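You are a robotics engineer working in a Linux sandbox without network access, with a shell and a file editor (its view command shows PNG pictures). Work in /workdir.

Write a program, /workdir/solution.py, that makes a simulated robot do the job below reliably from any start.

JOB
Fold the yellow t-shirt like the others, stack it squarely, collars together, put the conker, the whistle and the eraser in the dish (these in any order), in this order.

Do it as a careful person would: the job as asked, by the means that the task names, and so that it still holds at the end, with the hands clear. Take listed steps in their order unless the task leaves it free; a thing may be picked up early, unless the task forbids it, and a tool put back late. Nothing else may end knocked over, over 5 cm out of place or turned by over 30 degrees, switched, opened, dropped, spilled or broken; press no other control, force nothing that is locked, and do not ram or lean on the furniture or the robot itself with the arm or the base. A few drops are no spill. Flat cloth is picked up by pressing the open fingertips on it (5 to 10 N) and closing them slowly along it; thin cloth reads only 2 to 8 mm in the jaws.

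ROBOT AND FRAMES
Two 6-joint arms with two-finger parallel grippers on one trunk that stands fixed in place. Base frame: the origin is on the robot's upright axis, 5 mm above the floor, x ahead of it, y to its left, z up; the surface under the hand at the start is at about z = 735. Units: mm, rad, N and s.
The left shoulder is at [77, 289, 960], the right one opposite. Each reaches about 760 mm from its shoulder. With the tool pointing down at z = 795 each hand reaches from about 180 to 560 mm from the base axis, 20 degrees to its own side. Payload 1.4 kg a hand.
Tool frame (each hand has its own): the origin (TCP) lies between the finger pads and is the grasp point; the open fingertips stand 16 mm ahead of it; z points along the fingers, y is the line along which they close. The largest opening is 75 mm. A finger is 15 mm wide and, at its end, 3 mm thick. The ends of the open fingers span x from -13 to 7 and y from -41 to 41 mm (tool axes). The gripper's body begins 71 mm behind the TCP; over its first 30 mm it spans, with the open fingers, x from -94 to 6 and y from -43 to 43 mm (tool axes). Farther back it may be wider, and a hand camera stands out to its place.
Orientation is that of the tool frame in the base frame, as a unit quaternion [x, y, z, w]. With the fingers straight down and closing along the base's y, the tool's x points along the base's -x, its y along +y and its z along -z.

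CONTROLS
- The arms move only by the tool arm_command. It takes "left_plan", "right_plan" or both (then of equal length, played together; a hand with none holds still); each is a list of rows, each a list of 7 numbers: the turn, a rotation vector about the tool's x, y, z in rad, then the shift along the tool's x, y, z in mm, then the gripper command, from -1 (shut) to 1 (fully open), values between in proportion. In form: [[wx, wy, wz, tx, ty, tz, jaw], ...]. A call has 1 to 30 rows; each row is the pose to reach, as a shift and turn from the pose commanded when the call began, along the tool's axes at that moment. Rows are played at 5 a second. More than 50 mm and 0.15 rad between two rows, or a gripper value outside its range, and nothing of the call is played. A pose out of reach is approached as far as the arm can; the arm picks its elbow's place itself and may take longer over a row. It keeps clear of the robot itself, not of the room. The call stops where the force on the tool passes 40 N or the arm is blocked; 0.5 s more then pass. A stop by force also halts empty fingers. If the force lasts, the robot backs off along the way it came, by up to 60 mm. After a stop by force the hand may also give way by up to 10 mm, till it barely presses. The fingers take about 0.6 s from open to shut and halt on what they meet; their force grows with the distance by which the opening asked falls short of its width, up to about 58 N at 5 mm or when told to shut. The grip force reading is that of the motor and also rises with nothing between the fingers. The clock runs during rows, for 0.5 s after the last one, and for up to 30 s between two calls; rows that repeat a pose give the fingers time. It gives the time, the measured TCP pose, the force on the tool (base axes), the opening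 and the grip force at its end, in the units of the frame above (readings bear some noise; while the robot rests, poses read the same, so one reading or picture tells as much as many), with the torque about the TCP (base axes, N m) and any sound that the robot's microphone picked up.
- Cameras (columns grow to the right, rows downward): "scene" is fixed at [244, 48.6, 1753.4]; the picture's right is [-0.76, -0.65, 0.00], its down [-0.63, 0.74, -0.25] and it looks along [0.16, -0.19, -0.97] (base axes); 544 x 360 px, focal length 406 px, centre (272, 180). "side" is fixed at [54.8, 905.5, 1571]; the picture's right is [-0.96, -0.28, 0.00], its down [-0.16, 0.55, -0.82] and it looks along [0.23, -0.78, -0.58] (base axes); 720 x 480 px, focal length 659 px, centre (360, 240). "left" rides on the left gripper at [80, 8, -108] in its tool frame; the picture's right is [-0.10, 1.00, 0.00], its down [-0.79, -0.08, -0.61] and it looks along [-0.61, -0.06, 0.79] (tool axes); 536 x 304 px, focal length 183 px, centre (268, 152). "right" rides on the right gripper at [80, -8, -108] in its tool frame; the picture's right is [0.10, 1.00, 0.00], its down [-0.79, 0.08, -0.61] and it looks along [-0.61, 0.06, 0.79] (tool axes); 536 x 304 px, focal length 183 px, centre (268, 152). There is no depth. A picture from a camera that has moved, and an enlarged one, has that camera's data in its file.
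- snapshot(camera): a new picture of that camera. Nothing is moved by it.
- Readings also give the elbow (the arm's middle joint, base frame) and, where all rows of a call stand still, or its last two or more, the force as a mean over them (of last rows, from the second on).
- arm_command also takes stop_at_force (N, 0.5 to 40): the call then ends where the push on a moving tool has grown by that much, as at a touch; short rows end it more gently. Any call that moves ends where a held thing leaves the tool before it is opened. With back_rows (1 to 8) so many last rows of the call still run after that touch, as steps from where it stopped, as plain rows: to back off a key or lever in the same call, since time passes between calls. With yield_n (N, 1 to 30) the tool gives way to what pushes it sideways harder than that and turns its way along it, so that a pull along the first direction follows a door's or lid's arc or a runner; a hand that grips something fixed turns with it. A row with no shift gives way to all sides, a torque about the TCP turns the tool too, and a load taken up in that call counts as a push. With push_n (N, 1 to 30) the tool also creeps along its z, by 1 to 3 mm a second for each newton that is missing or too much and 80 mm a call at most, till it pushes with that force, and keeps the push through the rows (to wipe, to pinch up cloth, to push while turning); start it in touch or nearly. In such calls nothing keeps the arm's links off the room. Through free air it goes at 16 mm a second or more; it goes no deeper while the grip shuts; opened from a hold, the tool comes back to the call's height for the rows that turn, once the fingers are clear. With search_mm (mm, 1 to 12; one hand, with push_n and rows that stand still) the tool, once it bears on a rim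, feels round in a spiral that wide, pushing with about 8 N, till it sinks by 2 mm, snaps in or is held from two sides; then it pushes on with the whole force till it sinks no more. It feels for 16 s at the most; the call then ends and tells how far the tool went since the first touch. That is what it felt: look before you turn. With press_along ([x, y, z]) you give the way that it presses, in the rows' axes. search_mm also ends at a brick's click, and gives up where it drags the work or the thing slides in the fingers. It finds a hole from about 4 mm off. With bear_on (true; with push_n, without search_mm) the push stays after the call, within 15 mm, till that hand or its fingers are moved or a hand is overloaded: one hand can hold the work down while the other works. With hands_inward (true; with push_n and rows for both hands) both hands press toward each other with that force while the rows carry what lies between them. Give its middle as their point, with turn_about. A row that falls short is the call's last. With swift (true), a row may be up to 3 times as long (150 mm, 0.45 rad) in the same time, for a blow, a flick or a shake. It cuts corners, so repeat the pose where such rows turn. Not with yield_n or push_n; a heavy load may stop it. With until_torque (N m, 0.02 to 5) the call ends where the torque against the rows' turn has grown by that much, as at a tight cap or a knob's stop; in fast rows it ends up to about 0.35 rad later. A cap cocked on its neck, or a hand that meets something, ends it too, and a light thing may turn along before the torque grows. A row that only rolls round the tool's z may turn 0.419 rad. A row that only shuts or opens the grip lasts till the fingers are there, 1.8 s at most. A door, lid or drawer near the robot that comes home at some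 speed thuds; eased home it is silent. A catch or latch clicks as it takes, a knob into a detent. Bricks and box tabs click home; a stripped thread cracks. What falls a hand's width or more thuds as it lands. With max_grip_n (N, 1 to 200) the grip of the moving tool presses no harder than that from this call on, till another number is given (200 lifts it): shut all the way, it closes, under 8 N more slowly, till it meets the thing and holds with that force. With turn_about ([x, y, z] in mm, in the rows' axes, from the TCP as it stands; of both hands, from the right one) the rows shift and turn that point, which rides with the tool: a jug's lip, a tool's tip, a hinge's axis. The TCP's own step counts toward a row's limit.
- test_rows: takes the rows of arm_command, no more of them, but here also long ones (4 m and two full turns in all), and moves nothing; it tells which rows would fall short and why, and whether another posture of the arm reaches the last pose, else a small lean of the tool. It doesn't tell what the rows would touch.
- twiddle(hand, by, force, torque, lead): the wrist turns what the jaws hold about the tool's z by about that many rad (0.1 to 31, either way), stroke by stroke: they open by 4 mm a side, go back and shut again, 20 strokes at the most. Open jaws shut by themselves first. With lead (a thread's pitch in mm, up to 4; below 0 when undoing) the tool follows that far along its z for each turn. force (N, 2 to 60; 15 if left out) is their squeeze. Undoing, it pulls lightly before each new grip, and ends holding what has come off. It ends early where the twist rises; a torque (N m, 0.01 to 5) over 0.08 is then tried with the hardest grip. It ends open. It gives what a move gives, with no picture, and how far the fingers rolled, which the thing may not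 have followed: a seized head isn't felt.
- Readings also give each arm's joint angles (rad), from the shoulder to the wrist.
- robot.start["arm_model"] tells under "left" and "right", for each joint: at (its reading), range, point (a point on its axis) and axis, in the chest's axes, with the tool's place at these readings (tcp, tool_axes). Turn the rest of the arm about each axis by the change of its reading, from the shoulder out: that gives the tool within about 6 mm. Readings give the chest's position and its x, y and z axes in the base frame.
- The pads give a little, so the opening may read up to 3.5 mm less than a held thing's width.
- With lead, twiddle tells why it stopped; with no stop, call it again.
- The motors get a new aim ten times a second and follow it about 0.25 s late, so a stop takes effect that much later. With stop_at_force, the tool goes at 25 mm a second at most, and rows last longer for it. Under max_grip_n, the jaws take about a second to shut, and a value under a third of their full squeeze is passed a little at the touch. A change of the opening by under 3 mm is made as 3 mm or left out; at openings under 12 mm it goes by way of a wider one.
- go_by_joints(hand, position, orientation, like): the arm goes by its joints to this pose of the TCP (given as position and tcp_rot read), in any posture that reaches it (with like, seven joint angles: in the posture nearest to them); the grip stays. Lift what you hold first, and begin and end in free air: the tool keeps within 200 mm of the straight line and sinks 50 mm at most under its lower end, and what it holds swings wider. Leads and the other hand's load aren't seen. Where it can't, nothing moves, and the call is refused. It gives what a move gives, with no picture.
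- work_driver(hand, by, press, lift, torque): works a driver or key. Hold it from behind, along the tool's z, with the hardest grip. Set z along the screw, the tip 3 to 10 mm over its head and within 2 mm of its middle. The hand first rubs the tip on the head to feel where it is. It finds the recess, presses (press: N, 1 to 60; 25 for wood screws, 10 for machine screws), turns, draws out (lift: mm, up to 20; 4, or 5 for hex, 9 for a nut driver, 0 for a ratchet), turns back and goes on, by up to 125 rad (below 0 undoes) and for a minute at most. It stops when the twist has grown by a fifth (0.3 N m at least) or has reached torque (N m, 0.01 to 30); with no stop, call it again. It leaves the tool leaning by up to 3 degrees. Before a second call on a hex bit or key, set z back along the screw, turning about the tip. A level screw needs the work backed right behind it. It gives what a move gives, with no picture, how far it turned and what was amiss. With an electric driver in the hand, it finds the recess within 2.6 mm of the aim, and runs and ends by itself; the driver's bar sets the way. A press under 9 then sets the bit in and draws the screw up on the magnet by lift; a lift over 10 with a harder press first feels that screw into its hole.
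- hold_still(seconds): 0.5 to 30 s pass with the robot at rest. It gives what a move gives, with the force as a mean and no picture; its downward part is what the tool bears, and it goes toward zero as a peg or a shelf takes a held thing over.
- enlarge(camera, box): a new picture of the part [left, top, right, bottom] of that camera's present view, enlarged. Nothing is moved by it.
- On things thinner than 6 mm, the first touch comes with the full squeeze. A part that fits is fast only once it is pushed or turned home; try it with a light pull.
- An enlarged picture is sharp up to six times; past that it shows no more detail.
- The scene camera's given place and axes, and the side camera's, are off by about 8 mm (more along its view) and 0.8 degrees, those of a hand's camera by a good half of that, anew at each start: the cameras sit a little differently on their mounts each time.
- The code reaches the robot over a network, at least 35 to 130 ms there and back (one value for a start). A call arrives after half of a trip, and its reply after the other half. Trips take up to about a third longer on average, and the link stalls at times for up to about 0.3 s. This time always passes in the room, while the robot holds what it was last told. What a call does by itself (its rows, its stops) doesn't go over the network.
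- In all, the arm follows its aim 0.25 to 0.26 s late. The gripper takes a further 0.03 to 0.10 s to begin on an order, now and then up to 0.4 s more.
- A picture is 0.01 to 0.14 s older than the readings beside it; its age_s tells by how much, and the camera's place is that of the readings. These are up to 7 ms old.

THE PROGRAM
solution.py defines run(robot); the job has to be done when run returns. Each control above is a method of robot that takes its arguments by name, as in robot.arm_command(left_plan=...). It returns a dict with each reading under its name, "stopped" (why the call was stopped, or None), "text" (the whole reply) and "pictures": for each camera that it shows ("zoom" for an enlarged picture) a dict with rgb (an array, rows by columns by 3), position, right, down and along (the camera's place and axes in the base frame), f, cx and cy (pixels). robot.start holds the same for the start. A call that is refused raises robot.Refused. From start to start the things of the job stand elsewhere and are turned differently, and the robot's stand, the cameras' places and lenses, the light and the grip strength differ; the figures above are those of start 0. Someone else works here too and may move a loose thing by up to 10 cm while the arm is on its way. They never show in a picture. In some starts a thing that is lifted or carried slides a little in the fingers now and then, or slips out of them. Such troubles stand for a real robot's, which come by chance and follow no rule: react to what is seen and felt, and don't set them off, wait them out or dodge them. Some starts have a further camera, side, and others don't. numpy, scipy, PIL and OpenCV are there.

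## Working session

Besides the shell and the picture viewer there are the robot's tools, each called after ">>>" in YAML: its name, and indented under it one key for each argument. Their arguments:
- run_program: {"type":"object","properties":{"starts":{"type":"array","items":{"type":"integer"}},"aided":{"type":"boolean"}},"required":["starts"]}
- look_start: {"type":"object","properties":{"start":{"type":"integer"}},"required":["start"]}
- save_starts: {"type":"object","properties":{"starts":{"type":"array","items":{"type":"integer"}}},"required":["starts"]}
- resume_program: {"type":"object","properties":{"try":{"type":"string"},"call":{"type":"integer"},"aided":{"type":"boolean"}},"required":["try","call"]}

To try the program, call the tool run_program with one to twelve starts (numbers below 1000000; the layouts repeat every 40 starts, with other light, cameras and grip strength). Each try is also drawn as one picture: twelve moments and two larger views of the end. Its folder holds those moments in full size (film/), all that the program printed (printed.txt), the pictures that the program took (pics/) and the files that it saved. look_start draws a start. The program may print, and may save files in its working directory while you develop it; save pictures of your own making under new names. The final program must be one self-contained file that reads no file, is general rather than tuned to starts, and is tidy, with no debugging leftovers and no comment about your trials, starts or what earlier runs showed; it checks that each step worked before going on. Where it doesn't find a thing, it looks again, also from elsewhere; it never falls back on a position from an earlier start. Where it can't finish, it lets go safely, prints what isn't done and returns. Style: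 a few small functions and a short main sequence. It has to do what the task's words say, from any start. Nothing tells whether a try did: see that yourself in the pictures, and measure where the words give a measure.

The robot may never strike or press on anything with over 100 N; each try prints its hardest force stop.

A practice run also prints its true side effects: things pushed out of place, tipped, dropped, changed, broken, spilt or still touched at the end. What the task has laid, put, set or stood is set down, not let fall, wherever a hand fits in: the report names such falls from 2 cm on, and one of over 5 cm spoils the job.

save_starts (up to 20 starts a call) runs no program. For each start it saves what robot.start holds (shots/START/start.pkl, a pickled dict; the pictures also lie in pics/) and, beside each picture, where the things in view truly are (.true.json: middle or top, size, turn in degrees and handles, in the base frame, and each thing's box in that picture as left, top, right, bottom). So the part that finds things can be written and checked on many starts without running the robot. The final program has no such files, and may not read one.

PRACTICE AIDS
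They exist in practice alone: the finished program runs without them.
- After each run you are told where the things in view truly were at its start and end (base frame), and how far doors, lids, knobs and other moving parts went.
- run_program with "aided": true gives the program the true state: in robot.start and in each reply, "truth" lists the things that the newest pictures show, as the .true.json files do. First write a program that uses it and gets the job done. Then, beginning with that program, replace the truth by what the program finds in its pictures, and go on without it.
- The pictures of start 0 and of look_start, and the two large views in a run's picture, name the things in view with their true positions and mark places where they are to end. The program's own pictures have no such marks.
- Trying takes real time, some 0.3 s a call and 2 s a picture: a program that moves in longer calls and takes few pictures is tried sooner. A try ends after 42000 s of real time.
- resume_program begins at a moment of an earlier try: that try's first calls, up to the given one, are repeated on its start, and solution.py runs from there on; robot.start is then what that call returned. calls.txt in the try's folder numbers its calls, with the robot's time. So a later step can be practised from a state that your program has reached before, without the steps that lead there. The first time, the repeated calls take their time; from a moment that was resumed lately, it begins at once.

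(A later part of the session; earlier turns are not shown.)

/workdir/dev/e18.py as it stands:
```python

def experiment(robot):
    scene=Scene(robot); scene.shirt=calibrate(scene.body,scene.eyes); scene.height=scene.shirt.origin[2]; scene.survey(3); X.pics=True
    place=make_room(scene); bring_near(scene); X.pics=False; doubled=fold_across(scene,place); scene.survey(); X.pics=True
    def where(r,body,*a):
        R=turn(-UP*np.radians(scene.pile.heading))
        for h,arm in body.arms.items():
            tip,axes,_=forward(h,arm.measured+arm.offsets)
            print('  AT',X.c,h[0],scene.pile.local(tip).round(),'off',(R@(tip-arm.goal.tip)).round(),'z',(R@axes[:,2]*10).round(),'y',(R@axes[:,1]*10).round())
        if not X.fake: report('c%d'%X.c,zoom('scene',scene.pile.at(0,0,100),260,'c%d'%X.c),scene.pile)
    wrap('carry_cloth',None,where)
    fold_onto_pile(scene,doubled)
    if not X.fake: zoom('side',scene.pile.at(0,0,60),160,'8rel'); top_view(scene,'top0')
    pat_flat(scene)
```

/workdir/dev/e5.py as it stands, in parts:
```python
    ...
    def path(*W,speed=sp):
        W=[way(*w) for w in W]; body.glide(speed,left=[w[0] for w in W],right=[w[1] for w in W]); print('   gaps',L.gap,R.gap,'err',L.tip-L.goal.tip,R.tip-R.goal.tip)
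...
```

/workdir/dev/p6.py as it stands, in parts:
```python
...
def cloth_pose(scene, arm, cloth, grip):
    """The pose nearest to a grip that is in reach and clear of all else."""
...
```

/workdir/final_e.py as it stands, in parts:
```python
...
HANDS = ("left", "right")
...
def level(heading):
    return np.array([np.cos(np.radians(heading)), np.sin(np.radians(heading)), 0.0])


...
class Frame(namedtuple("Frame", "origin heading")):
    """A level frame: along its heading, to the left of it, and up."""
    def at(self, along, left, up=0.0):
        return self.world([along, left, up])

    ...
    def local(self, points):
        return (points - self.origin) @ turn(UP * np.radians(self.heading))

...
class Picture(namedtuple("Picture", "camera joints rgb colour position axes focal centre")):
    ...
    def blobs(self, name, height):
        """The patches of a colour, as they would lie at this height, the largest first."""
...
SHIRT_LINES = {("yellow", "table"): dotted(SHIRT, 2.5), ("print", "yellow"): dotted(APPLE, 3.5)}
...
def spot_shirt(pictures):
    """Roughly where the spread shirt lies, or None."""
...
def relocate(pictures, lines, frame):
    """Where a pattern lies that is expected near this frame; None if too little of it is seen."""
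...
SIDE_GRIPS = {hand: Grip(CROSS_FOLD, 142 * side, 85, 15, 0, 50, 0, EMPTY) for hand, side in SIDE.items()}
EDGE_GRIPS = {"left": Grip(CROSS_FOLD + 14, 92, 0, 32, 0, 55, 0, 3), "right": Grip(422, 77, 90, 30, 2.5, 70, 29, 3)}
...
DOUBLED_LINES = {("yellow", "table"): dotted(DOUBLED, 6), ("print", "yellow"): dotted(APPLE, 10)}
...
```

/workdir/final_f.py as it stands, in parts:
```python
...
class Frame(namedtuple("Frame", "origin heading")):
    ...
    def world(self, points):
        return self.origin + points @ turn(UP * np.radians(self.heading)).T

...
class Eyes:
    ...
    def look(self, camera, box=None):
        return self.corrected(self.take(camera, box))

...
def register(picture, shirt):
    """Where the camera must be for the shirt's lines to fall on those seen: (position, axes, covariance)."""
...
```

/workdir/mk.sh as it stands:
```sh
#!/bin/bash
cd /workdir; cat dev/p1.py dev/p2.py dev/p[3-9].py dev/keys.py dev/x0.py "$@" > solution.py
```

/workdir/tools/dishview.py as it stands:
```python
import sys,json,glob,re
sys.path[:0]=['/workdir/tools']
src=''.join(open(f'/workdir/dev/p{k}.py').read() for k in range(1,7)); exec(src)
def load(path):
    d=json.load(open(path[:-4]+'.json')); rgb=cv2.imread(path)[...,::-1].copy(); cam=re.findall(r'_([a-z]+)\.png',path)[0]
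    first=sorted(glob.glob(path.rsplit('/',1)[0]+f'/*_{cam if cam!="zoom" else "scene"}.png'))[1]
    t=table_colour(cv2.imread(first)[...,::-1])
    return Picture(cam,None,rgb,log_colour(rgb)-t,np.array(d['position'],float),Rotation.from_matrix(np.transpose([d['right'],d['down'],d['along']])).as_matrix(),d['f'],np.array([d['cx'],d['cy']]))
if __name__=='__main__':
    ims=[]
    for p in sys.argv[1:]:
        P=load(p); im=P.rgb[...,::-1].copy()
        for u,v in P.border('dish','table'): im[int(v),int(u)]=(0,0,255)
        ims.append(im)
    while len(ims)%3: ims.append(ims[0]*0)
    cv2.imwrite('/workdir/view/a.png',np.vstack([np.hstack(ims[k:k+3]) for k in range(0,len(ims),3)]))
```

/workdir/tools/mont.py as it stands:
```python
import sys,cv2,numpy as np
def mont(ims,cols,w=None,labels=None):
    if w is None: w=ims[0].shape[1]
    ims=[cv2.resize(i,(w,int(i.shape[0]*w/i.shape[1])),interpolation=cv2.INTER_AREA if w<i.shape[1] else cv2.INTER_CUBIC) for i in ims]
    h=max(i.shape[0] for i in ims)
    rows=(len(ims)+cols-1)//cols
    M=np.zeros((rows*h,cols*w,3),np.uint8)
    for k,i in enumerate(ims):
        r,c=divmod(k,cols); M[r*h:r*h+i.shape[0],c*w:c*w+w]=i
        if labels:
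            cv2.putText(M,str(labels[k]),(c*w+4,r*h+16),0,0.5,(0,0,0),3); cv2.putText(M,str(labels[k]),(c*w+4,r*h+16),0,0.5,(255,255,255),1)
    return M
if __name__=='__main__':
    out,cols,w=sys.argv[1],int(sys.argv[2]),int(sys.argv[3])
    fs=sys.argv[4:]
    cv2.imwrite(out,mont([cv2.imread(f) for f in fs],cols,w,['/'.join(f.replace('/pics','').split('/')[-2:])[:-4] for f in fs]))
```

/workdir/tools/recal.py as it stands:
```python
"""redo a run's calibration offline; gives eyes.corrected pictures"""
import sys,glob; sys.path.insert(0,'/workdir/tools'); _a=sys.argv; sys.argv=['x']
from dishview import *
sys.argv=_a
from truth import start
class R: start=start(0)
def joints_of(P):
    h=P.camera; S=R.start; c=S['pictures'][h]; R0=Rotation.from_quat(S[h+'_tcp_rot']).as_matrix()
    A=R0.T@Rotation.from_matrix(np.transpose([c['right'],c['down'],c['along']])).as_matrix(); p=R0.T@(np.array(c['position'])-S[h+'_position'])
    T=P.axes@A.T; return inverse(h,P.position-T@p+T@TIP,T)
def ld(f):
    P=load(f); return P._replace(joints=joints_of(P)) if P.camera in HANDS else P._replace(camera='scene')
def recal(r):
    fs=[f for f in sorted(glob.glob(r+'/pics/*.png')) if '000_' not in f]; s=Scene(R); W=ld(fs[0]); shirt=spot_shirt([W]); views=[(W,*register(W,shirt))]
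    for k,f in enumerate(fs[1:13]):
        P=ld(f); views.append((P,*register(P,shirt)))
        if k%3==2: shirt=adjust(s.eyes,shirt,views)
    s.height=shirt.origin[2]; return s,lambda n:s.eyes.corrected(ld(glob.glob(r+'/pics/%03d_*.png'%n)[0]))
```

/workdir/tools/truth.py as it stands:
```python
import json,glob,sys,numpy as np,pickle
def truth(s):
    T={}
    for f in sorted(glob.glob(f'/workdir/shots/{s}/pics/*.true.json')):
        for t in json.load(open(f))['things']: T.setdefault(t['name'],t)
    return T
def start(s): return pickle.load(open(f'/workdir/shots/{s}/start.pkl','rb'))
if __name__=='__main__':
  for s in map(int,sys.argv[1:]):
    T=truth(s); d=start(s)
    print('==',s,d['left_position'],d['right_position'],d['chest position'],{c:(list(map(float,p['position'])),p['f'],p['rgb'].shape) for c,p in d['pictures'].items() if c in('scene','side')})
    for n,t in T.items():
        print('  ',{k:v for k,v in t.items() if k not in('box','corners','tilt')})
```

>>> run_program:
  starts: [747,754,732]
  aided: true

```text
start 747: the program crashed; ended at 94 s after 75 calls; force stops 0; side effects: none; picture: runs/066_start747/film.png
truly, at the start (base frame, mm): yellow t-shirt middle [547.0, 187.0, 748.0], its own corners (two of the hem, then the upper outer ends) [[343.0, 387.0, 747.0], [293.0, 57.0, 748.0], [623.0, -79.0, 748.0], [698.0, 420.0, 748.0]], the middle of its top edge [748.0, 157.0, 747.0], 100% lying open; conker middle [326.0, -188.0, 757.0], turned -96.0 degrees; finds dish top [306.0, -293.0, 749.0], turned -94.0 degrees; whistle middle [393.0, -11.0, 754.0], turned -30.0 degrees; eraser middle [320.0, -40.0, 753.0], turned -31.0 degrees; dish middle [306.0, -293.0, 759.0], turned -94.0 degrees; folded green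 t-shirt middle [537.0, -216.0, 797.0], turned -75.0 degrees; folded white t-shirt middle [543.0, -223.0, 776.0], turned -74.0 degrees; folded blue t-shirt middle [547.0, -214.0, 755.0], turned -77.0 degrees
truly, at the end (base frame, mm): yellow t-shirt middle [547.0, 187.0, 748.0], its own corners (two of the hem, then the upper outer ends) [[343.0, 387.0, 747.0], [293.0, 57.0, 748.0], [623.0, -79.0, 748.0], [698.0, 420.0, 748.0]], the middle of its top edge [748.0, 157.0, 747.0], 100% lying open; conker middle [326.0, -188.0, 757.0], turned -96.0 degrees; finds dish top [306.0, -293.0, 749.0], turned -94.0 degrees; whistle middle [393.0, -11.0, 754.0], turned -30.0 degrees; eraser middle [320.0, -40.0, 753.0], turned -31.0 degrees; folded green t-shirt middle [537.0, -216.0, 797.0], turned -75.0 degrees; folded white t-shirt middle [543.0, -223.0, 776.0], turned -74.0 degrees; folded blue t-shirt middle [547.0, -214.0, 755.0], turned -77.0 degrees; folding card middle [814.0, -200.0, 878.0], turned -93.0 degrees; walnut bar middle [669.0, 690.0, 754.0], turned -94.0 degrees; dish middle [306.0, -293.0, 759.0], turned -94.0 degrees
hover    q0 36.33 aim-q [ 0.09  2.47 -2.97  0.76 -0.44 -0.31] tip [-10.2   2.4   0.3] rot [-0.4  0.7  0.2] dq0 0.82
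down     q0 36.10 aim-q [ 0.36  2.54 -4.22  1.49 -0.05 -0.15] tip [-12.4   3.5   1.2] rot [-0.4  0.5  0.2] dq0 1.06
side -6  q0 35.52 aim-q [-0.16 -0.69 -0.98  0.5  -0.4  -0.47] tip [-12.8   4.9  -1.2] rot [-0.4  0.7  0.5] dq0 1.18
side -12 q0 35.01 aim-q [-0.28 -0.02 -0.67  0.3  -0.53 -0.28] tip [-13.2   5.1  -0.3] rot [-0.3  0.7  0.5] dq0 1.2
side -30 q0 33.17 aim-q [-0.32  1.58 -1.61  0.99 -0.56 -0.81] tip [-14.8   6.    0.6] rot [-0.3  0.6  0.4] dq0 1.37
side -24 q0 33.52 aim-q [ 0.18  0.25  0.09 -0.17 -0.24  0.09] tip [-12.8   2.9   0.2] rot [-0.3  0.6  0.2] dq0 0.99
side -18 q0 34.38 aim-q [ 0.16 -0.58 -0.24 -0.14  0.19  0.25] tip [-11.9   2.9  -0.7] rot [-0.4  0.7  0.2] dq0 0.94
side 0   q0 36.38 aim-q [ 0.03 -1.22  0.26 -0.67  0.35  0.26] tip [-11.1   2.5  -1. ] rot [-0.3  0.8  0.3] dq0 0.83
side 6   q0 37.01 aim-q [ 0.03 -1.14  0.15 -0.57  0.31  0.19] tip [-10.8   2.3  -1.2] rot [-0.3  0.8  0.3] dq0 0.81
side 12  q0 37.47 aim-q [ 0.21  1.24 -0.11  0.52  0.44  0.57] tip [-14.9   3.    0.8] rot [-0.2  0.9  0.3] dq0 1.08
side 30  q0 39.48 aim-q [ 0.09 -0.04  0.55 -0.41  0.56  0.11] tip [-14.6   2.9   0.2] rot [-0.4  0.9  0.3] dq0 1.11
side 0   q0 36.10 aim-q [-0.12 -1.22  0.09 -0.84 -0.61 -0.42] tip [-13.1   4.   -1.2] rot [-0.6  0.8  0.4] dq0 1.15
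swing    q0 36.10 aim-q [ 0.32  0.81  0.41 -0.55 -0.44 -0.31] tip [-12.5   3.9   0.1] rot [-0.4  0.7  0.3] dq0 1.07
swing    q0 36.21 aim-q [ 0.2   1.61 -2.51  1.22 -0.44 -0.31] tip [-11.5   3.   -0. ] rot [-0.4  0.7  0.3] dq0 0.94
fast +   q0 36.10 aim-q [ 0.32 -0.7  -1.12 -0.04  0.8   0.26] tip [-11.1   3.6  -0.3] rot [-0.2  0.8  0.4] dq0 0.9
fast -   q0 35.98 aim-q [-0.01 -1.31  0.99 -0.37 -0.33 -0.31] tip [-13.    4.4  -0.3] rot [-0.4  0.7  0.4] dq0 1.15
Traceback (most recent call last):
  File "solution.py", line 1285, in run
    raise RuntimeError('experiment only')
RuntimeError: experiment only

start 754: the program crashed; ended at 93 s after 75 calls; force stops 0; side effects: none; picture: runs/066_start754/film.png
truly, at the start (base frame, mm): yellow t-shirt middle [442.0, 229.0, 748.0], its own corners (two of the hem, then the upper outer ends) [[213.0, 399.0, 747.0], [208.0, 66.0, 748.0], [553.0, -25.0, 748.0], [560.0, 480.0, 748.0]], the middle of its top edge [645.0, 226.0, 747.0], 100% lying open; conker middle [339.0, 4.0, 757.0], turned -143.0 degrees; finds dish top [290.0, -273.0, 749.0], turned -98.0 degrees; whistle middle [252.0, -143.0, 754.0], turned -37.0 degrees; eraser middle [251.0, 18.0, 753.0], turned -5.0 degrees; dish middle [290.0, -273.0, 759.0], turned -98.0 degrees; folded green t-shirt middle [503.0, -164.0, 797.0], turned -91.0 degrees; folded white t-shirt middle [507.0, -174.0, 776.0], turned -90.0 degrees; folded blue t-shirt middle [512.0, -170.0, 755.0], turned -92.0 degrees
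truly, at the end (base frame, mm): yellow t-shirt middle [442.0, 229.0, 748.0], its own corners (two of the hem, then the upper outer ends) [[213.0, 399.0, 747.0], [208.0, 66.0, 748.0], [553.0, -25.0, 748.0], [560.0, 480.0, 748.0]], the middle of its top edge [645.0, 226.0, 747.0], 100% lying open; conker middle [339.0, 4.0, 757.0], turned -143.0 degrees; finds dish top [290.0, -273.0, 749.0], turned -98.0 degrees; whistle middle [252.0, -143.0, 754.0], turned -37.0 degrees; eraser middle [251.0, 18.0, 753.0], turned -5.0 degrees; folded green t-shirt middle [503.0, -164.0, 797.0], turned -91.0 degrees; folded white t-shirt middle [507.0, -174.0, 776.0], turned -90.0 degrees; folded blue t-shirt middle [512.0, -170.0, 755.0], turned -92.0 degrees; folding card middle [759.0, -119.0, 878.0], turned -86.0 degrees; walnut bar middle [495.0, 744.0, 754.0], turned -86.0 degrees; dish middle [290.0, -273.0, 759.0], turned -98.0 degrees
hover    q0 47.90 aim-q [ 0.05  1.29 -1.17  0.83 -0.35 -0.42] tip [-8.7  5.8 -1.9] rot [-0.4  0.3  0.6] dq0 1.13
down     q0 47.78 aim-q [ 0.15  1.52 -1.84  0.3  -0.19 -0.19] tip [-9.5  5.7 -2.2] rot [-0.4  0.3  0.6] dq0 1.18
side -6  q0 47.21 aim-q [-0.32 -1.23 -0.64  0.78 -0.19 -0.54] tip [-11.1   7.7  -3. ] rot [-0.4  0.4  0.9] dq0 1.45
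side -12 q0 46.58 aim-q [-0.36 -0.37  0.02  0.2  -0.31 -0.37] tip [-11.1   8.   -2.8] rot [-0.4  0.4  0.8] dq0 1.45
side -30 q0 44.69 aim-q [-0.38  0.89 -0.58  0.6  -0.56 -0.56] tip [-12.7   8.8  -2.7] rot [-0.4  0.5  1. ] dq0 1.62
side -24 q0 45.09 aim-q [ 0.08 -0.19  0.7  -0.37 -0.39  0.08] tip [-10.3   6.7  -2.9] rot [-0.4  0.5  0.7] dq0 1.26
side -18 q0 45.89 aim-q [ 0.13 -0.86  0.9  -0.6  -0.1   0.31] tip [-9.7  6.1 -3.1] rot [-0.4  0.5  0.7] dq0 1.19
side 0   q0 47.78 aim-q [ 0.16 -1.49  0.68 -0.81  0.27  0.21] tip [-8.3  5.1 -3. ] rot [-0.3  0.5  0.6] dq0 0.99
side 6   q0 48.30 aim-q [ 0.28 -1.47  0.77 -0.89  0.45  0.44] tip [-8.   4.9 -2.6] rot [-0.3  0.5  0.6] dq0 0.96
side 12  q0 48.99 aim-q [ 0.24 -1.24  0.26 -0.76  0.34  0.39] tip [-7.1  4.1 -2.7] rot [-0.3  0.4  0.5] dq0 0.84
side 30  q0 50.82 aim-q [ 0.32 -0.46 -0.05 -0.41  0.44  0.39] tip [-7.   4.5 -2.4] rot [-0.5  0.4  0.6] dq0 0.89
side 0   q0 47.90 aim-q [-0.39 -0.29 -1.89  0.87 -0.79 -0.59] tip [-7.8  5.8 -2.6] rot [-0.5  0.3  0.6] dq0 1.09
swing    q0 47.73 aim-q [ 0.22  0.37  0.72 -0.2  -0.35 -0.19] tip [-10.5   6.6  -2.6] rot [-0.5  0.4  0.7] dq0 1.33
swing    q0 47.78 aim-q [ 0.16  1.92 -3.    1.8  -0.58 -0.48] tip [-6.   4.2 -1.6] rot [-0.4  0.2  0.3] dq0 0.82
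fast +   q0 47.33 aim-q [ 0.62  0.27 -1.91  0.91  0.72  0.61] tip [-7.7  5.7 -1.9] rot [-0.4  0.3  0.6] dq0 1.05
fast -   q0 47.73 aim-q [-0.22  0.91 -0.08  0.89 -0.47 -0.19] tip [-10.3   7.6  -0.7] rot [-0.3  0.3  0.8] dq0 1.37
Traceback (most recent call last):
  File "solution.py", line 1285, in run
    raise RuntimeError('experiment only')
RuntimeError: experiment only

start 732: the program crashed; ended at 92 s after 75 calls; force stops 0; side effects: none; picture: runs/066_start732/film.png
truly, at the start (base frame, mm): yellow t-shirt middle [483.0, 201.0, 746.0], its own corners (two of the hem, then the upper outer ends) [[271.0, 393.0, 746.0], [234.0, 62.0, 747.0], [569.0, -62.0, 747.0], [625.0, 439.0, 747.0]], the middle of its top edge [684.0, 179.0, 746.0], 100% lying open; conker middle [401.0, -21.0, 756.0], turned 74.0 degrees; finds dish top [280.0, -260.0, 748.0], turned -102.0 degrees; whistle middle [245.0, -112.0, 753.0], turned -158.0 degrees; eraser middle [286.0, -17.0, 752.0], turned 10.0 degrees; folded green t-shirt middle [493.0, -196.0, 796.0], turned -83.0 degrees; folded white t-shirt middle [500.0, -197.0, 775.0], turned -82.0 degrees; dish middle [280.0, -260.0, 758.0], turned -102.0 degrees; folded blue t-shirt middle [505.0, -190.0, 754.0], turned -85.0 degrees; folding card middle [769.0, -175.0, 877.0], turned -90.0 degrees
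truly, at the end (base frame, mm): yellow t-shirt middle [483.0, 201.0, 746.0], its own corners (two of the hem, then the upper outer ends) [[271.0, 393.0, 746.0], [234.0, 62.0, 747.0], [569.0, -62.0, 747.0], [625.0, 439.0, 747.0]], the middle of its top edge [684.0, 179.0, 746.0], 100% lying open; conker middle [401.0, -21.0, 756.0], turned 74.0 degrees; finds dish top [280.0, -260.0, 748.0], turned -102.0 degrees; whistle middle [245.0, -112.0, 753.0], turned -158.0 degrees; eraser middle [286.0, -17.0, 752.0], turned 10.0 degrees; folded green t-shirt middle [493.0, -196.0, 796.0], turned -83.0 degrees; folded white t-shirt middle [500.0, -197.0, 775.0], turned -82.0 degrees; folded blue t-shirt middle [505.0, -190.0, 754.0], turned -85.0 degrees; folding card middle [769.0, -175.0, 877.0], turned -90.0 degrees; dish middle [280.0, -260.0, 758.0], turned -102.0 degrees; walnut bar middle [586.0, 708.0, 753.0], turned -91.0 degrees
hover    q0 41.20 aim-q [-0.29  2.52 -4.19  2.04 -0.41 -0.52] tip [-0.5 -2.4 -3.2] rot [-0.  -0.1 -0.1] dq0 -0.13
down     q0 41.02 aim-q [-0.11  1.28 -1.46  0.38 -0.25 -0.12] tip [-1.6 -0.9 -3.3] rot [ 0.1 -0.2  0. ] dq0 0.08
side -6  q0 40.28 aim-q [-0.43 -2.04  1.72 -0.74 -0.44 -0.53] tip [-2.5 -1.  -4.2] rot [-0.1  0.   0.1] dq0 0.11
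side -12 q0 39.59 aim-q [-0.41 -1.44  1.24 -0.61 -0.46 -0.36] tip [-2.5 -1.2 -4.2] rot [-0.1  0.   0.1] dq0 0.11
side -30 q0 37.70 aim-q [-0.43  0.24  0.58 -0.48 -0.48 -0.25] tip [-2.8 -0.5 -3.6] rot [ 0.  -0.1  0. ] dq0 0.16
side -24 q0 37.99 aim-q [ 0.14 -0.67  1.48 -1.05 -0.15  0.44] tip [-0.6 -2.8 -3.4] rot [ 0.  -0.1 -0.2] dq0 -0.18
side -18 q0 38.67 aim-q [ 0.31 -0.74  0.06 -0.32  0.07  0.67] tip [-0.4 -2.8 -3.6] rot [ 0.  -0.  -0.2] dq0 -0.2
side 0   q0 40.68 aim-q [ 0.23 -0.94 -0.34 -0.29  0.67  0.5 ] tip [-0.8 -2.6 -4.1] rot [ 0.   0.  -0.1] dq0 -0.17
side 6   q0 41.42 aim-q [ 0.12 -1.   -0.21 -0.47  0.64  0.34] tip [-0.6 -2.7 -3.7] rot [-0.   0.  -0.1] dq0 -0.18
side 12  q0 41.88 aim-q [ 0.3  -1.03 -0.14 -0.61  0.55  0.45] tip [-0.6 -2.9 -3.9] rot [-0.   0.1 -0.1] dq0 -0.2
side 30  q0 44.00 aim-q [ 0.1  -0.31 -1.58  0.55  0.31  0.45] tip [-0.7 -2.8 -3.9] rot [-0.1  0.1 -0. ] dq0 -0.16
side 0   q0 40.79 aim-q [-0.33 -0.52 -0.56  0.44 -0.58 -0.24] tip [-1.9 -1.2 -4.1] rot [-0.1 -0.   0.1] dq0 0.08
swing    q0 41.02 aim-q [-0.12  3.33 -4.31  1.46 -0.41 -0.7 ] tip [-0.9 -2.3 -3.1] rot [-0.  -0.1 -0.1] dq0 -0.09
swing    q0 41.08 aim-q [-0.18  1.95 -2.3   0.83 -0.47 -0.93] tip [-1.5 -1.9 -2.9] rot [-0.  -0.1 -0. ] dq0 -0.02
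fast +   q0 40.79 aim-q [ 0.11 -0.72  0.86 -0.76  0.55  0.5 ] tip [-2.2 -2.3 -4.2] rot [-0.1  0.1 -0. ] dq0 -0.02
fast -   q0 40.91 aim-q [-0.44  1.63 -2.47  1.75 -0.69 -0.7 ] tip [-1.1 -2.2 -2.9] rot [-0.  -0.1 -0.1] dq0 -0.06
Traceback (most recent call last):
  File "solution.py", line 1285, in run
    raise RuntimeError('experiment only')
RuntimeError: experiment only
```

```bash
cd /workdir && cp final_e.py solution.py && cat > tools/hov2.py <<'E'
import sys; sys.path.insert(0,'/workdir/tools')
from recal import *
np.set_printoptions(precision=0,suppress=True)
def one(r):
    s,pic=recal(r); fs=[(int(f.split('/')[-1][:3]),f[:-4].split('_')[-1]) for f in sorted(glob.glob(r+'/pics/*.png'))]
    pairs=[a[0] for a,b in zip(fs,fs[1:]) if a[1]=='left' and b==(a[0]+1,'right')]
    W=pic(max(n for n,c in fs if c=='scene' and n<pairs[0])); S=relocate([W],SHIRT_LINES,spot_shirt([W])); out=[]
    for k,h in enumerate(HANDS):
        G=relocate([pic(pairs[0]+k)],SHIRT_LINES,S); gp=SIDE_GRIPS[h][:2]; out.append(f'{h[0]} {G and S.local(G.at(*gp))[:2]-gp}')
    Z=[n for n,c in fs if c=='zoom']; z=min(n for n in Z if n>pairs[0] and any(0<m-n<=3 for m in Z) and (n-1,'scene') in fs); n=min(p for p in pairs if p>z)
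    P=pic(z); c=next(P.blobs('print',s.height)).core+45*level(-85); F=Frame(Frame(c,-85).at(-335,0),-85)
    for _ in range(2): F=relocate([P],DOUBLED_LINES,F) or F
    for k,h in enumerate(HANDS):
        G=relocate([pic(n+k)],DOUBLED_LINES,F); gp=EDGE_GRIPS[h][:2]; out.append(f'{h[0]} {G and F.local(G.at(*gp))[:2]-gp}')
    n=int(r.split('start')[1]); print(n,n%40,re.sub(r'\. *',' ',re.sub(' +',' ',' | '.join(out))).replace('[ ','[').replace(' ]',']'),flush=True)
for r in sys.argv[1:]:
    try: one(r)
    except Exception as e: print(r,'ERR',repr(e)[:80])
E
(python3 tools/hov2.py runs/051_start* runs/053_start7{48,50,51,52,53} > /tmp/h1.txt & python3 tools/hov2.py runs/052_start* runs/053_start7{54,55,56,57,58,59} > /tmp/h2.txt; wait; cat /tmp/h1.txt /tmp/h2.txt | sort -n)
```

```text
runs/053_start750 ERR ValueError('min() iterable argument is empty')
724 4 l [-1 5] | r [2 8] | l [10 -2] | r None
725 5 l [-1 1] | r [-5 14] | l [5 -4] | r None
726 6 l [2 8] | r [1 18] | l [5 -0] | r None
727 7 l [-5 -5] | r [-8 -20] | l [6 2] | r None
728 8 l [0 5] | r [4 12] | l [2 -2] | r None
729 9 l [1 8] | r [3 13] | l [8 -3] | r None
730 10 l [-3 4] | r [-1 2] | l [2 2] | r None
731 11 l [-2 6] | r [9 24] | l [3 0] | r None
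732 12 l [-3 9] | r [4 9] | l [-3 -1] | r None
733 13 l [0 6] | r [6 7] | l [5 1] | r None
734 14 l [1 6] | r [7 8] | l [2 -4] | r None
735 15 l [-3 -0] | r [-4 -6] | l [3 -0] | r None
736 16 l [-2 5] | r [5 13] | l [6 -1] | r None
737 17 l [-2 1] | r [2 11] | l [7 -2] | r None
738 18 l [-2 2] | r [11 -6] | l [3 -3] | r None
739 19 l [2 3] | r [-1 4] | l [4 -4] | r None
740 20 l [-3 7] | r [-2 -2] | l [3 -1] | r None
741 21 l [-2 3] | r [-3 0] | l [9 -5] | r None
742 22 l [-1 8] | r [3 17] | l [5 -5] | r None
743 23 l [-1 5] | r [-1 4] | l [5 3] | r None
744 24 l [-0 5] | r [1 18] | l [4 1] | r None
745 25 l [-1 -1] | r [2 -8] | l [2 -3] | r None
746 26 l [-7 -1] | r [-2 -4] | l [5 -2] | r None
747 27 l [-2 7] | r [17 16] | l [-2 3] | r None
748 28 l [-4 -3] | r [-6 -7] | l [4 -1] | r None
751 31 l [-2 7] | r [4 10] | l [5 -3] | r None
752 32 l [3 3] | r [0 5] | l [5 -2] | r None
753 33 l [-3 1] | r [-2 5] | l [0 4] | r None
754 34 l [1 7] | r [18 3] | l [2 -2] | r None
755 35 l [-5 1] | r [-6 -12] | l [5 -2] | r None
756 36 l [0 4] | r [1 6] | l [6 0] | r None
757 37 l [1 2] | r [-4 -2] | l [3 0] | r None
758 38 l [-2 3] | r [-6 -10] | l [12 -6] | r None
759 39 l [-4 -8] | r [8 1] | l [27 0] | r None
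```

```bash
cd /workdir && cat > dev/e19.py <<'E'

_hover=hover
def hover(scene,cloth,lines,grips):
    cloth,poses=_hover(scene,cloth,lines,grips)
    if lines is SHIRT_LINES:
        arm=scene.body.right; C=scene.eyes.look('right'); pos,ax,_=register(C,cloth)
        err=cloth.world(pos+ax@C.axes.T@(arm.tip-C.position))-arm.tip; print('TRIM',err.round())
        poses['right']=cloth_pose(scene,arm,Frame(cloth.origin-err*[1,1,0],cloth.heading),grips['right'])
    return cloth,poses
E
./mk.sh dev/e18.py dev/e19.py; grep -E "SHIRT|PINCH|FINAL|SEEN|PLAN" runs/059_start747/printed.txt
```

```text
(no output)
```

>>> run_program:
  starts: [747,787,754]
  aided: true

```text
start 747: the program ran to its end; ended at 171 s after 98 calls; force stops 0; side effects: none; picture: runs/067_start747/film.png
truly, at the start (base frame, mm): yellow t-shirt middle [547.0, 187.0, 748.0], its own corners (two of the hem, then the upper outer ends) [[343.0, 387.0, 747.0], [293.0, 57.0, 748.0], [623.0, -79.0, 748.0], [698.0, 420.0, 748.0]], the middle of its top edge [748.0, 157.0, 747.0], 100% lying open; conker middle [326.0, -188.0, 757.0], turned -96.0 degrees; finds dish top [306.0, -293.0, 749.0], turned -94.0 degrees; whistle middle [393.0, -11.0, 754.0], turned -30.0 degrees; eraser middle [320.0, -40.0, 753.0], turned -31.0 degrees; dish middle [306.0, -293.0, 759.0], turned -94.0 degrees; folded green t-shirt middle [537.0, -216.0, 797.0], turned -75.0 degrees; folded white t-shirt middle [543.0, -223.0, 776.0], turned -74.0 degrees; folded blue t-shirt middle [547.0, -214.0, 755.0], turned -77.0 degrees
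truly, at the end (base frame, mm): yellow t-shirt middle [535.0, -218.0, 820.0], its own corners (two of the hem, then the upper outer ends) [[614.0, -145.0, 809.0], [643.0, -217.0, 809.0], [586.0, -174.0, 810.0], [554.0, -256.0, 817.0]], the middle of its top edge [627.0, -170.0, 818.0], 27% lying open; conker middle [326.0, -188.0, 757.0], turned -96.0 degrees; finds dish top [306.0, -293.0, 749.0], turned -94.0 degrees; whistle middle [393.0, -11.0, 754.0], turned -30.0 degrees; eraser middle [320.0, -40.0, 753.0], turned -31.0 degrees; dish middle [306.0, -293.0, 759.0], turned -94.0 degrees

start 787: the program ran to its end; ended at 166 s after 98 calls; force stops 0; side effects: none; picture: runs/067_start787/film.png
truly, at the start (base frame, mm): yellow t-shirt middle [547.0, 187.0, 749.0], its own corners (two of the hem, then the upper outer ends) [[343.0, 387.0, 749.0], [293.0, 57.0, 749.0], [623.0, -79.0, 750.0], [698.0, 420.0, 750.0]], the middle of its top edge [748.0, 157.0, 749.0], 100% lying open; conker middle [326.0, -188.0, 759.0], turned -96.0 degrees; finds dish top [306.0, -293.0, 751.0], turned -94.0 degrees; whistle middle [393.0, -11.0, 756.0], turned -30.0 degrees; eraser middle [320.0, -40.0, 755.0], turned -31.0 degrees; dish middle [306.0, -293.0, 761.0], turned -94.0 degrees; folded green t-shirt middle [537.0, -216.0, 799.0], turned -75.0 degrees; folded white t-shirt middle [543.0, -223.0, 778.0], turned -74.0 degrees; folded blue t-shirt middle [547.0, -214.0, 757.0], turned -77.0 degrees
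truly, at the end (base frame, mm): yellow t-shirt middle [535.0, -214.0, 822.0], its own corners (two of the hem, then the upper outer ends) [[612.0, -148.0, 811.0], [649.0, -213.0, 811.0], [572.0, -161.0, 810.0], [559.0, -247.0, 819.0]], the middle of its top edge [623.0, -168.0, 811.0], 27% lying open; conker middle [326.0, -188.0, 759.0], turned -96.0 degrees; finds dish top [306.0, -293.0, 751.0], turned -94.0 degrees; whistle middle [393.0, -11.0, 756.0], turned -30.0 degrees; eraser middle [320.0, -40.0, 755.0], turned -31.0 degrees; dish middle [306.0, -293.0, 761.0], turned -94.0 degrees

start 754: the program ran to its end; ended at 164 s after 98 calls; force stops 0; side effects: none; picture: runs/067_start754/film.png
truly, at the start (base frame, mm): yellow t-shirt middle [442.0, 229.0, 748.0], its own corners (two of the hem, then the upper outer ends) [[213.0, 399.0, 747.0], [208.0, 66.0, 748.0], [553.0, -25.0, 748.0], [560.0, 480.0, 748.0]], the middle of its top edge [645.0, 226.0, 747.0], 100% lying open; conker middle [339.0, 4.0, 757.0], turned -143.0 degrees; finds dish top [290.0, -273.0, 749.0], turned -98.0 degrees; whistle middle [252.0, -143.0, 754.0], turned -37.0 degrees; eraser middle [251.0, 18.0, 753.0], turned -5.0 degrees; dish middle [290.0, -273.0, 759.0], turned -98.0 degrees; folded green t-shirt middle [503.0, -164.0, 797.0], turned -91.0 degrees; folded white t-shirt middle [507.0, -174.0, 776.0], turned -90.0 degrees; folded blue t-shirt middle [512.0, -170.0, 755.0], turned -92.0 degrees
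truly, at the end (base frame, mm): yellow t-shirt middle [494.0, -161.0, 822.0], its own corners (two of the hem, then the upper outer ends) [[602.0, -112.0, 819.0], [593.0, -177.0, 809.0], [527.0, -103.0, 809.0], [522.0, -200.0, 819.0]], the middle of its top edge [581.0, -145.0, 817.0], 25% lying open; conker middle [339.0, 4.0, 757.0], turned -143.0 degrees; finds dish top [290.0, -273.0, 749.0], turned -98.0 degrees; whistle middle [252.0, -143.0, 754.0], turned -37.0 degrees; eraser middle [251.0, 18.0, 753.0], turned -5.0 degrees; dish middle [290.0, -273.0, 759.0], turned -98.0 degrees
```

```bash
cd /workdir && cp final_e.py solution.py; for d in 059_start747 067_start747 059_start787 067_start787 067_start754 059_start789; do echo $d; grep -E "SHIRT (half|end)|PINCH|FINAL|TRIM|PLAN|CAL" runs/$d/out.txt | sed -E 's/ +/ /g; s/, /,/g'; done; ls runs/067_start747/; python3 tools/mont.py view/b.png 5 330 runs/{059_start747,067_start747,067_start787,067_start754,059_start789}/x_top.png runs/{059_start747,067_start747,067_start787,067_start754,059_start789}/x_3half_scene.png runs/{059_start747,067_start747,067_start787,067_start754,059_start789}/x_p4_right.png
```

```text
059_start747
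CAL [-6.8 -1.1 1.8] -1.1 [ 0.4 -0.1 0.2 1.2 -0.8 -2.1] [-0.8 2.8 -2.9 7. 1.6 -2.7]
PLAN [510. 77.] -90 rS 587 block 0 places 57
PINCH left 3.6 85 14
PINCH right 3.8 85 22
SHIRT half corners [[427,149,0],[403,-174,0],[356,-192,-52],[321,169,-1]] neck [434. 16. 1.] top 31 open 0.51 size None
PINCH left 5.0 0 32
PINCH right 4.8 89 30
FINAL [-113. -103.] [111. 108.] [225. 211.]
SHIRT end corners [[103,35,63],[108,-36,65],[91,9,62],[18,-28,76]] neck [105. 36. 66.] top 98 open 0.28 size None
FINAL [-113. -102.] [112. 109.] [225. 211.]
067_start747
CAL [-7.5 -1. 2.3] -1.1 [ 0.4 -0.3 0.5 1. -0.7 -2.1] [-0.8 2.7 -2.7 7. 1.6 -2.6]
PLAN [510. 77.] -90 rS 587 block 0 places 57
TRIM [-14. 4. 0.]
PINCH left 3.6 85 14
PINCH right 3.1 85 26
SHIRT half corners [[429,161,0],[417,-154,2],[341,-180,-28],[320,176,-1]] neck [435. 13. 4.] top 28 open 0.51 size None
PINCH left 5.2 0 32
PINCH right 6.3 89 30
FINAL [-106. -94.] [118. 104.] [224. 198.]
SHIRT end corners [[111,54,62],[120,-23,62],[76,33,63],[24,-38,70]] neck [117. 26. 71.] top 101 open 0.27 size None
FINAL [-107. -94.] [118. 104.] [225. 198.]
059_start787
CAL [-6.8 -1.7 0.1] -0.9 [ 0.3 0.1 -0. 1.4 -0.7 -1.9] [-0.9 2.6 -2.3 6.5 1.5 -2.9]
PLAN [510. 77.] -90 rS 587 block 0 places 49
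PINCH left 3.6 85 14
PINCH right 3.1 85 24
SHIRT half corners [[421,151,1],[402,-171,2],[383,-172,2],[329,184,1]] neck [438. 21. 2.] top 50 open 0.51 size None
PINCH left 4.0 0 32
PINCH right 6.1 89 30
FINAL [-108. -99.] [120. 103.] [227. 202.]
SHIRT end corners [[102,49,64],[108,-26,66],[101,14,63],[22,-35,71]] neck [114. 35. 64.] top 99 open 0.28 size None
FINAL [-108. -103.] [119. 103.] [227. 206.]
067_start787
CAL [-6.5 -2.2 0.9] -1.0 [ 0.4 -0. -0.2 1.6 -0.8 -2. ] [-1. 2.5 -2.2 6.5 1.4 -2.8]
PLAN [510. 77.] -90 rS 587 block 0 places 49
TRIM [-13. 3. -0.]
PINCH left 3.6 85 14
PINCH right 3.2 85 26
SHIRT half corners [[427,164,1],[430,-155,1],[394,-158,10],[323,180,0]] neck [436. 15. 4.] top 30 open 0.51 size None
PINCH left 5.0 0 32
PINCH right 6.1 89 30
FINAL [-106. -92.] [123. 105.] [228. 197.]
SHIRT end corners [[107,53,63],[127,-19,63],[65,50,62],[31,-30,71]] neck [112. 31. 63.] top 102 open 0.27 size None
FINAL [-107. -91.] [121. 105.] [228. 196.]
067_start754
CAL [-8.3 1.8 1.1] -0.2 [-0.2 -0.8 0.9 0.6 -0.6 -1.6] [-1.1 1.4 -0.9 3.5 -0.2 -2.4]
PLAN [500. 97.] -90 rS 593 block 0 places 33
TRIM [-9. 6. -2.]
PINCH left 3.3 85 14
PINCH right 3.3 85 14
SHIRT half corners [[431,164,1],[428,-150,12],[406,-109,24],[326,189,0]] neck [434. 9. 6.] top 34 open 0.48 size None
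PINCH left 4.8 0 32
PINCH right 4.4 89 30
FINAL [-109. -81.] [108. 103.] [217. 184.]
SHIRT end corners [[110,55,73],[100,-10,63],[35,65,63],[29,-32,73]] neck [88. 22. 71.] top 104 open 0.25 size None
FINAL [-111. -85.] [109. 104.] [220. 189.]
059_start789
CAL [4.1 0.5 3. ] -0.2 [ 0.1 -2. 3.5 -4.4 0.7 0.4] [-0.1 -0.9 1. -1.2 0.2 0.6]
PLAN [571. 17.] -80 rS 601 block 2 places 30
PINCH left 3.1 65 32
PINCH right 2.3 45 30
SHIRT half corners [[437,138,-1],[411,-138,-27],[369,-128,1],[333,163,-2]] neck [436. -0. 5.] top 24 open 0.49 size None
PINCH left 6.0 0 32
PINCH right 4.9 89 30
FINAL [-108. -101.] [110. 96.] [217. 197.]
SHIRT end corners [[85,68,68],[91,-33,61],[12,52,61],[19,-36,71]] neck [ 90. -14. 73.] top 94 open 0.27 size None
FINAL [-115. -103.] [107. 95.] [221. 198.]
c3.pkl
c4.pkl
c5.pkl
c6.pkl
calls.txt
end.pkl
film
film.png
first.pkl
half.pkl
out.txt
pics
printed.txt
solution.py
x_3half_scene.png
x_6b_side.png
x_6hang_side.png
x_7over_side.png
x_8rel_side.png
x_9end_scene.png
x_9end_side.png
x_c3_scene.png
x_c4_scene.png
x_c5_scene.png
x_c6_scene.png
x_p3_left.png
x_p4_right.png
x_top.png
x_top0.png[ WARN:0@0.058] global loadsave.cpp:275 findDecoder imread_('runs/059_start789/x_p4_right.png'): can't open/read file: check file path/integrity
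Traceback (most recent call last):
  File "/workdir/tools/mont.py", line 16, in <module>
    cv2.imwrite(out,mont([cv2.imread(f) for f in fs],cols,w,['/'.join(f.replace('/pics','').split('/')[-2:])[:-4] for f in fs]))
                    ~~~~^^^^^^^^^^^^^^^^^^^^^^^^^^^^^^^^^^^^^^^^^^^^^^^^^^^^^^^^^^^^^^^^^^^^^^^^^^^^^^^^^^^^^^^^^^^^^^^^^^^^^^^
  File "/workdir/tools/mont.py", line 4, in mont
    ims=[cv2.resize(i,(w,int(i.shape[0]*w/i.shape[1])),interpolation=cv2.INTER_AREA if w<i.shape[1] else cv2.INTER_CUBIC) for i in ims]
                             ^^^^^^^
AttributeError: 'NoneType' object has no attribute 'shape'
```

View /workdir/view/b.png

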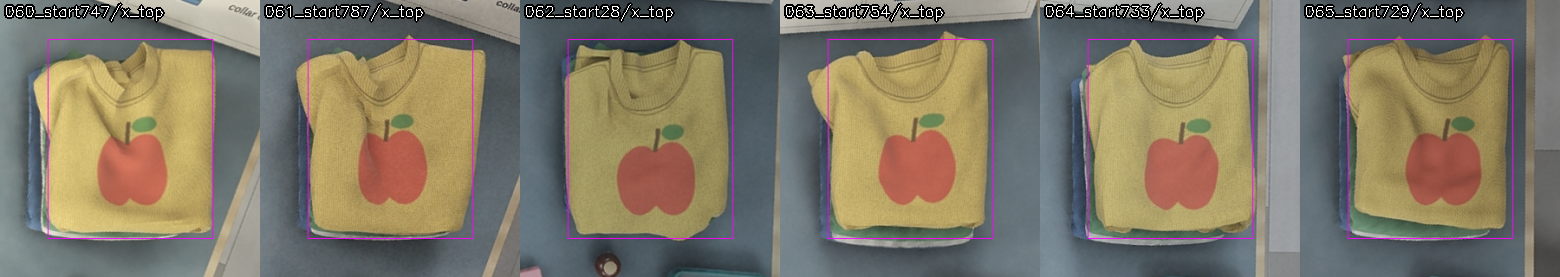

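```bash
cd /workdir && ls runs/059_start789 | grep x_p; python3 tools/mont.py view/b.png 5 380 runs/{059_start747,067_start747,067_start787,067_start754,059_start789}/x_top.png runs/{059_start747,067_start747,067_start787,067_start754,059_start789}/x_3half_scene.png runs/{059_start747,067_start747,067_start787,067_start754,059_start789}/x_p*_right.png
```

```text
x_p5_left.png
x_p6_right.png
```

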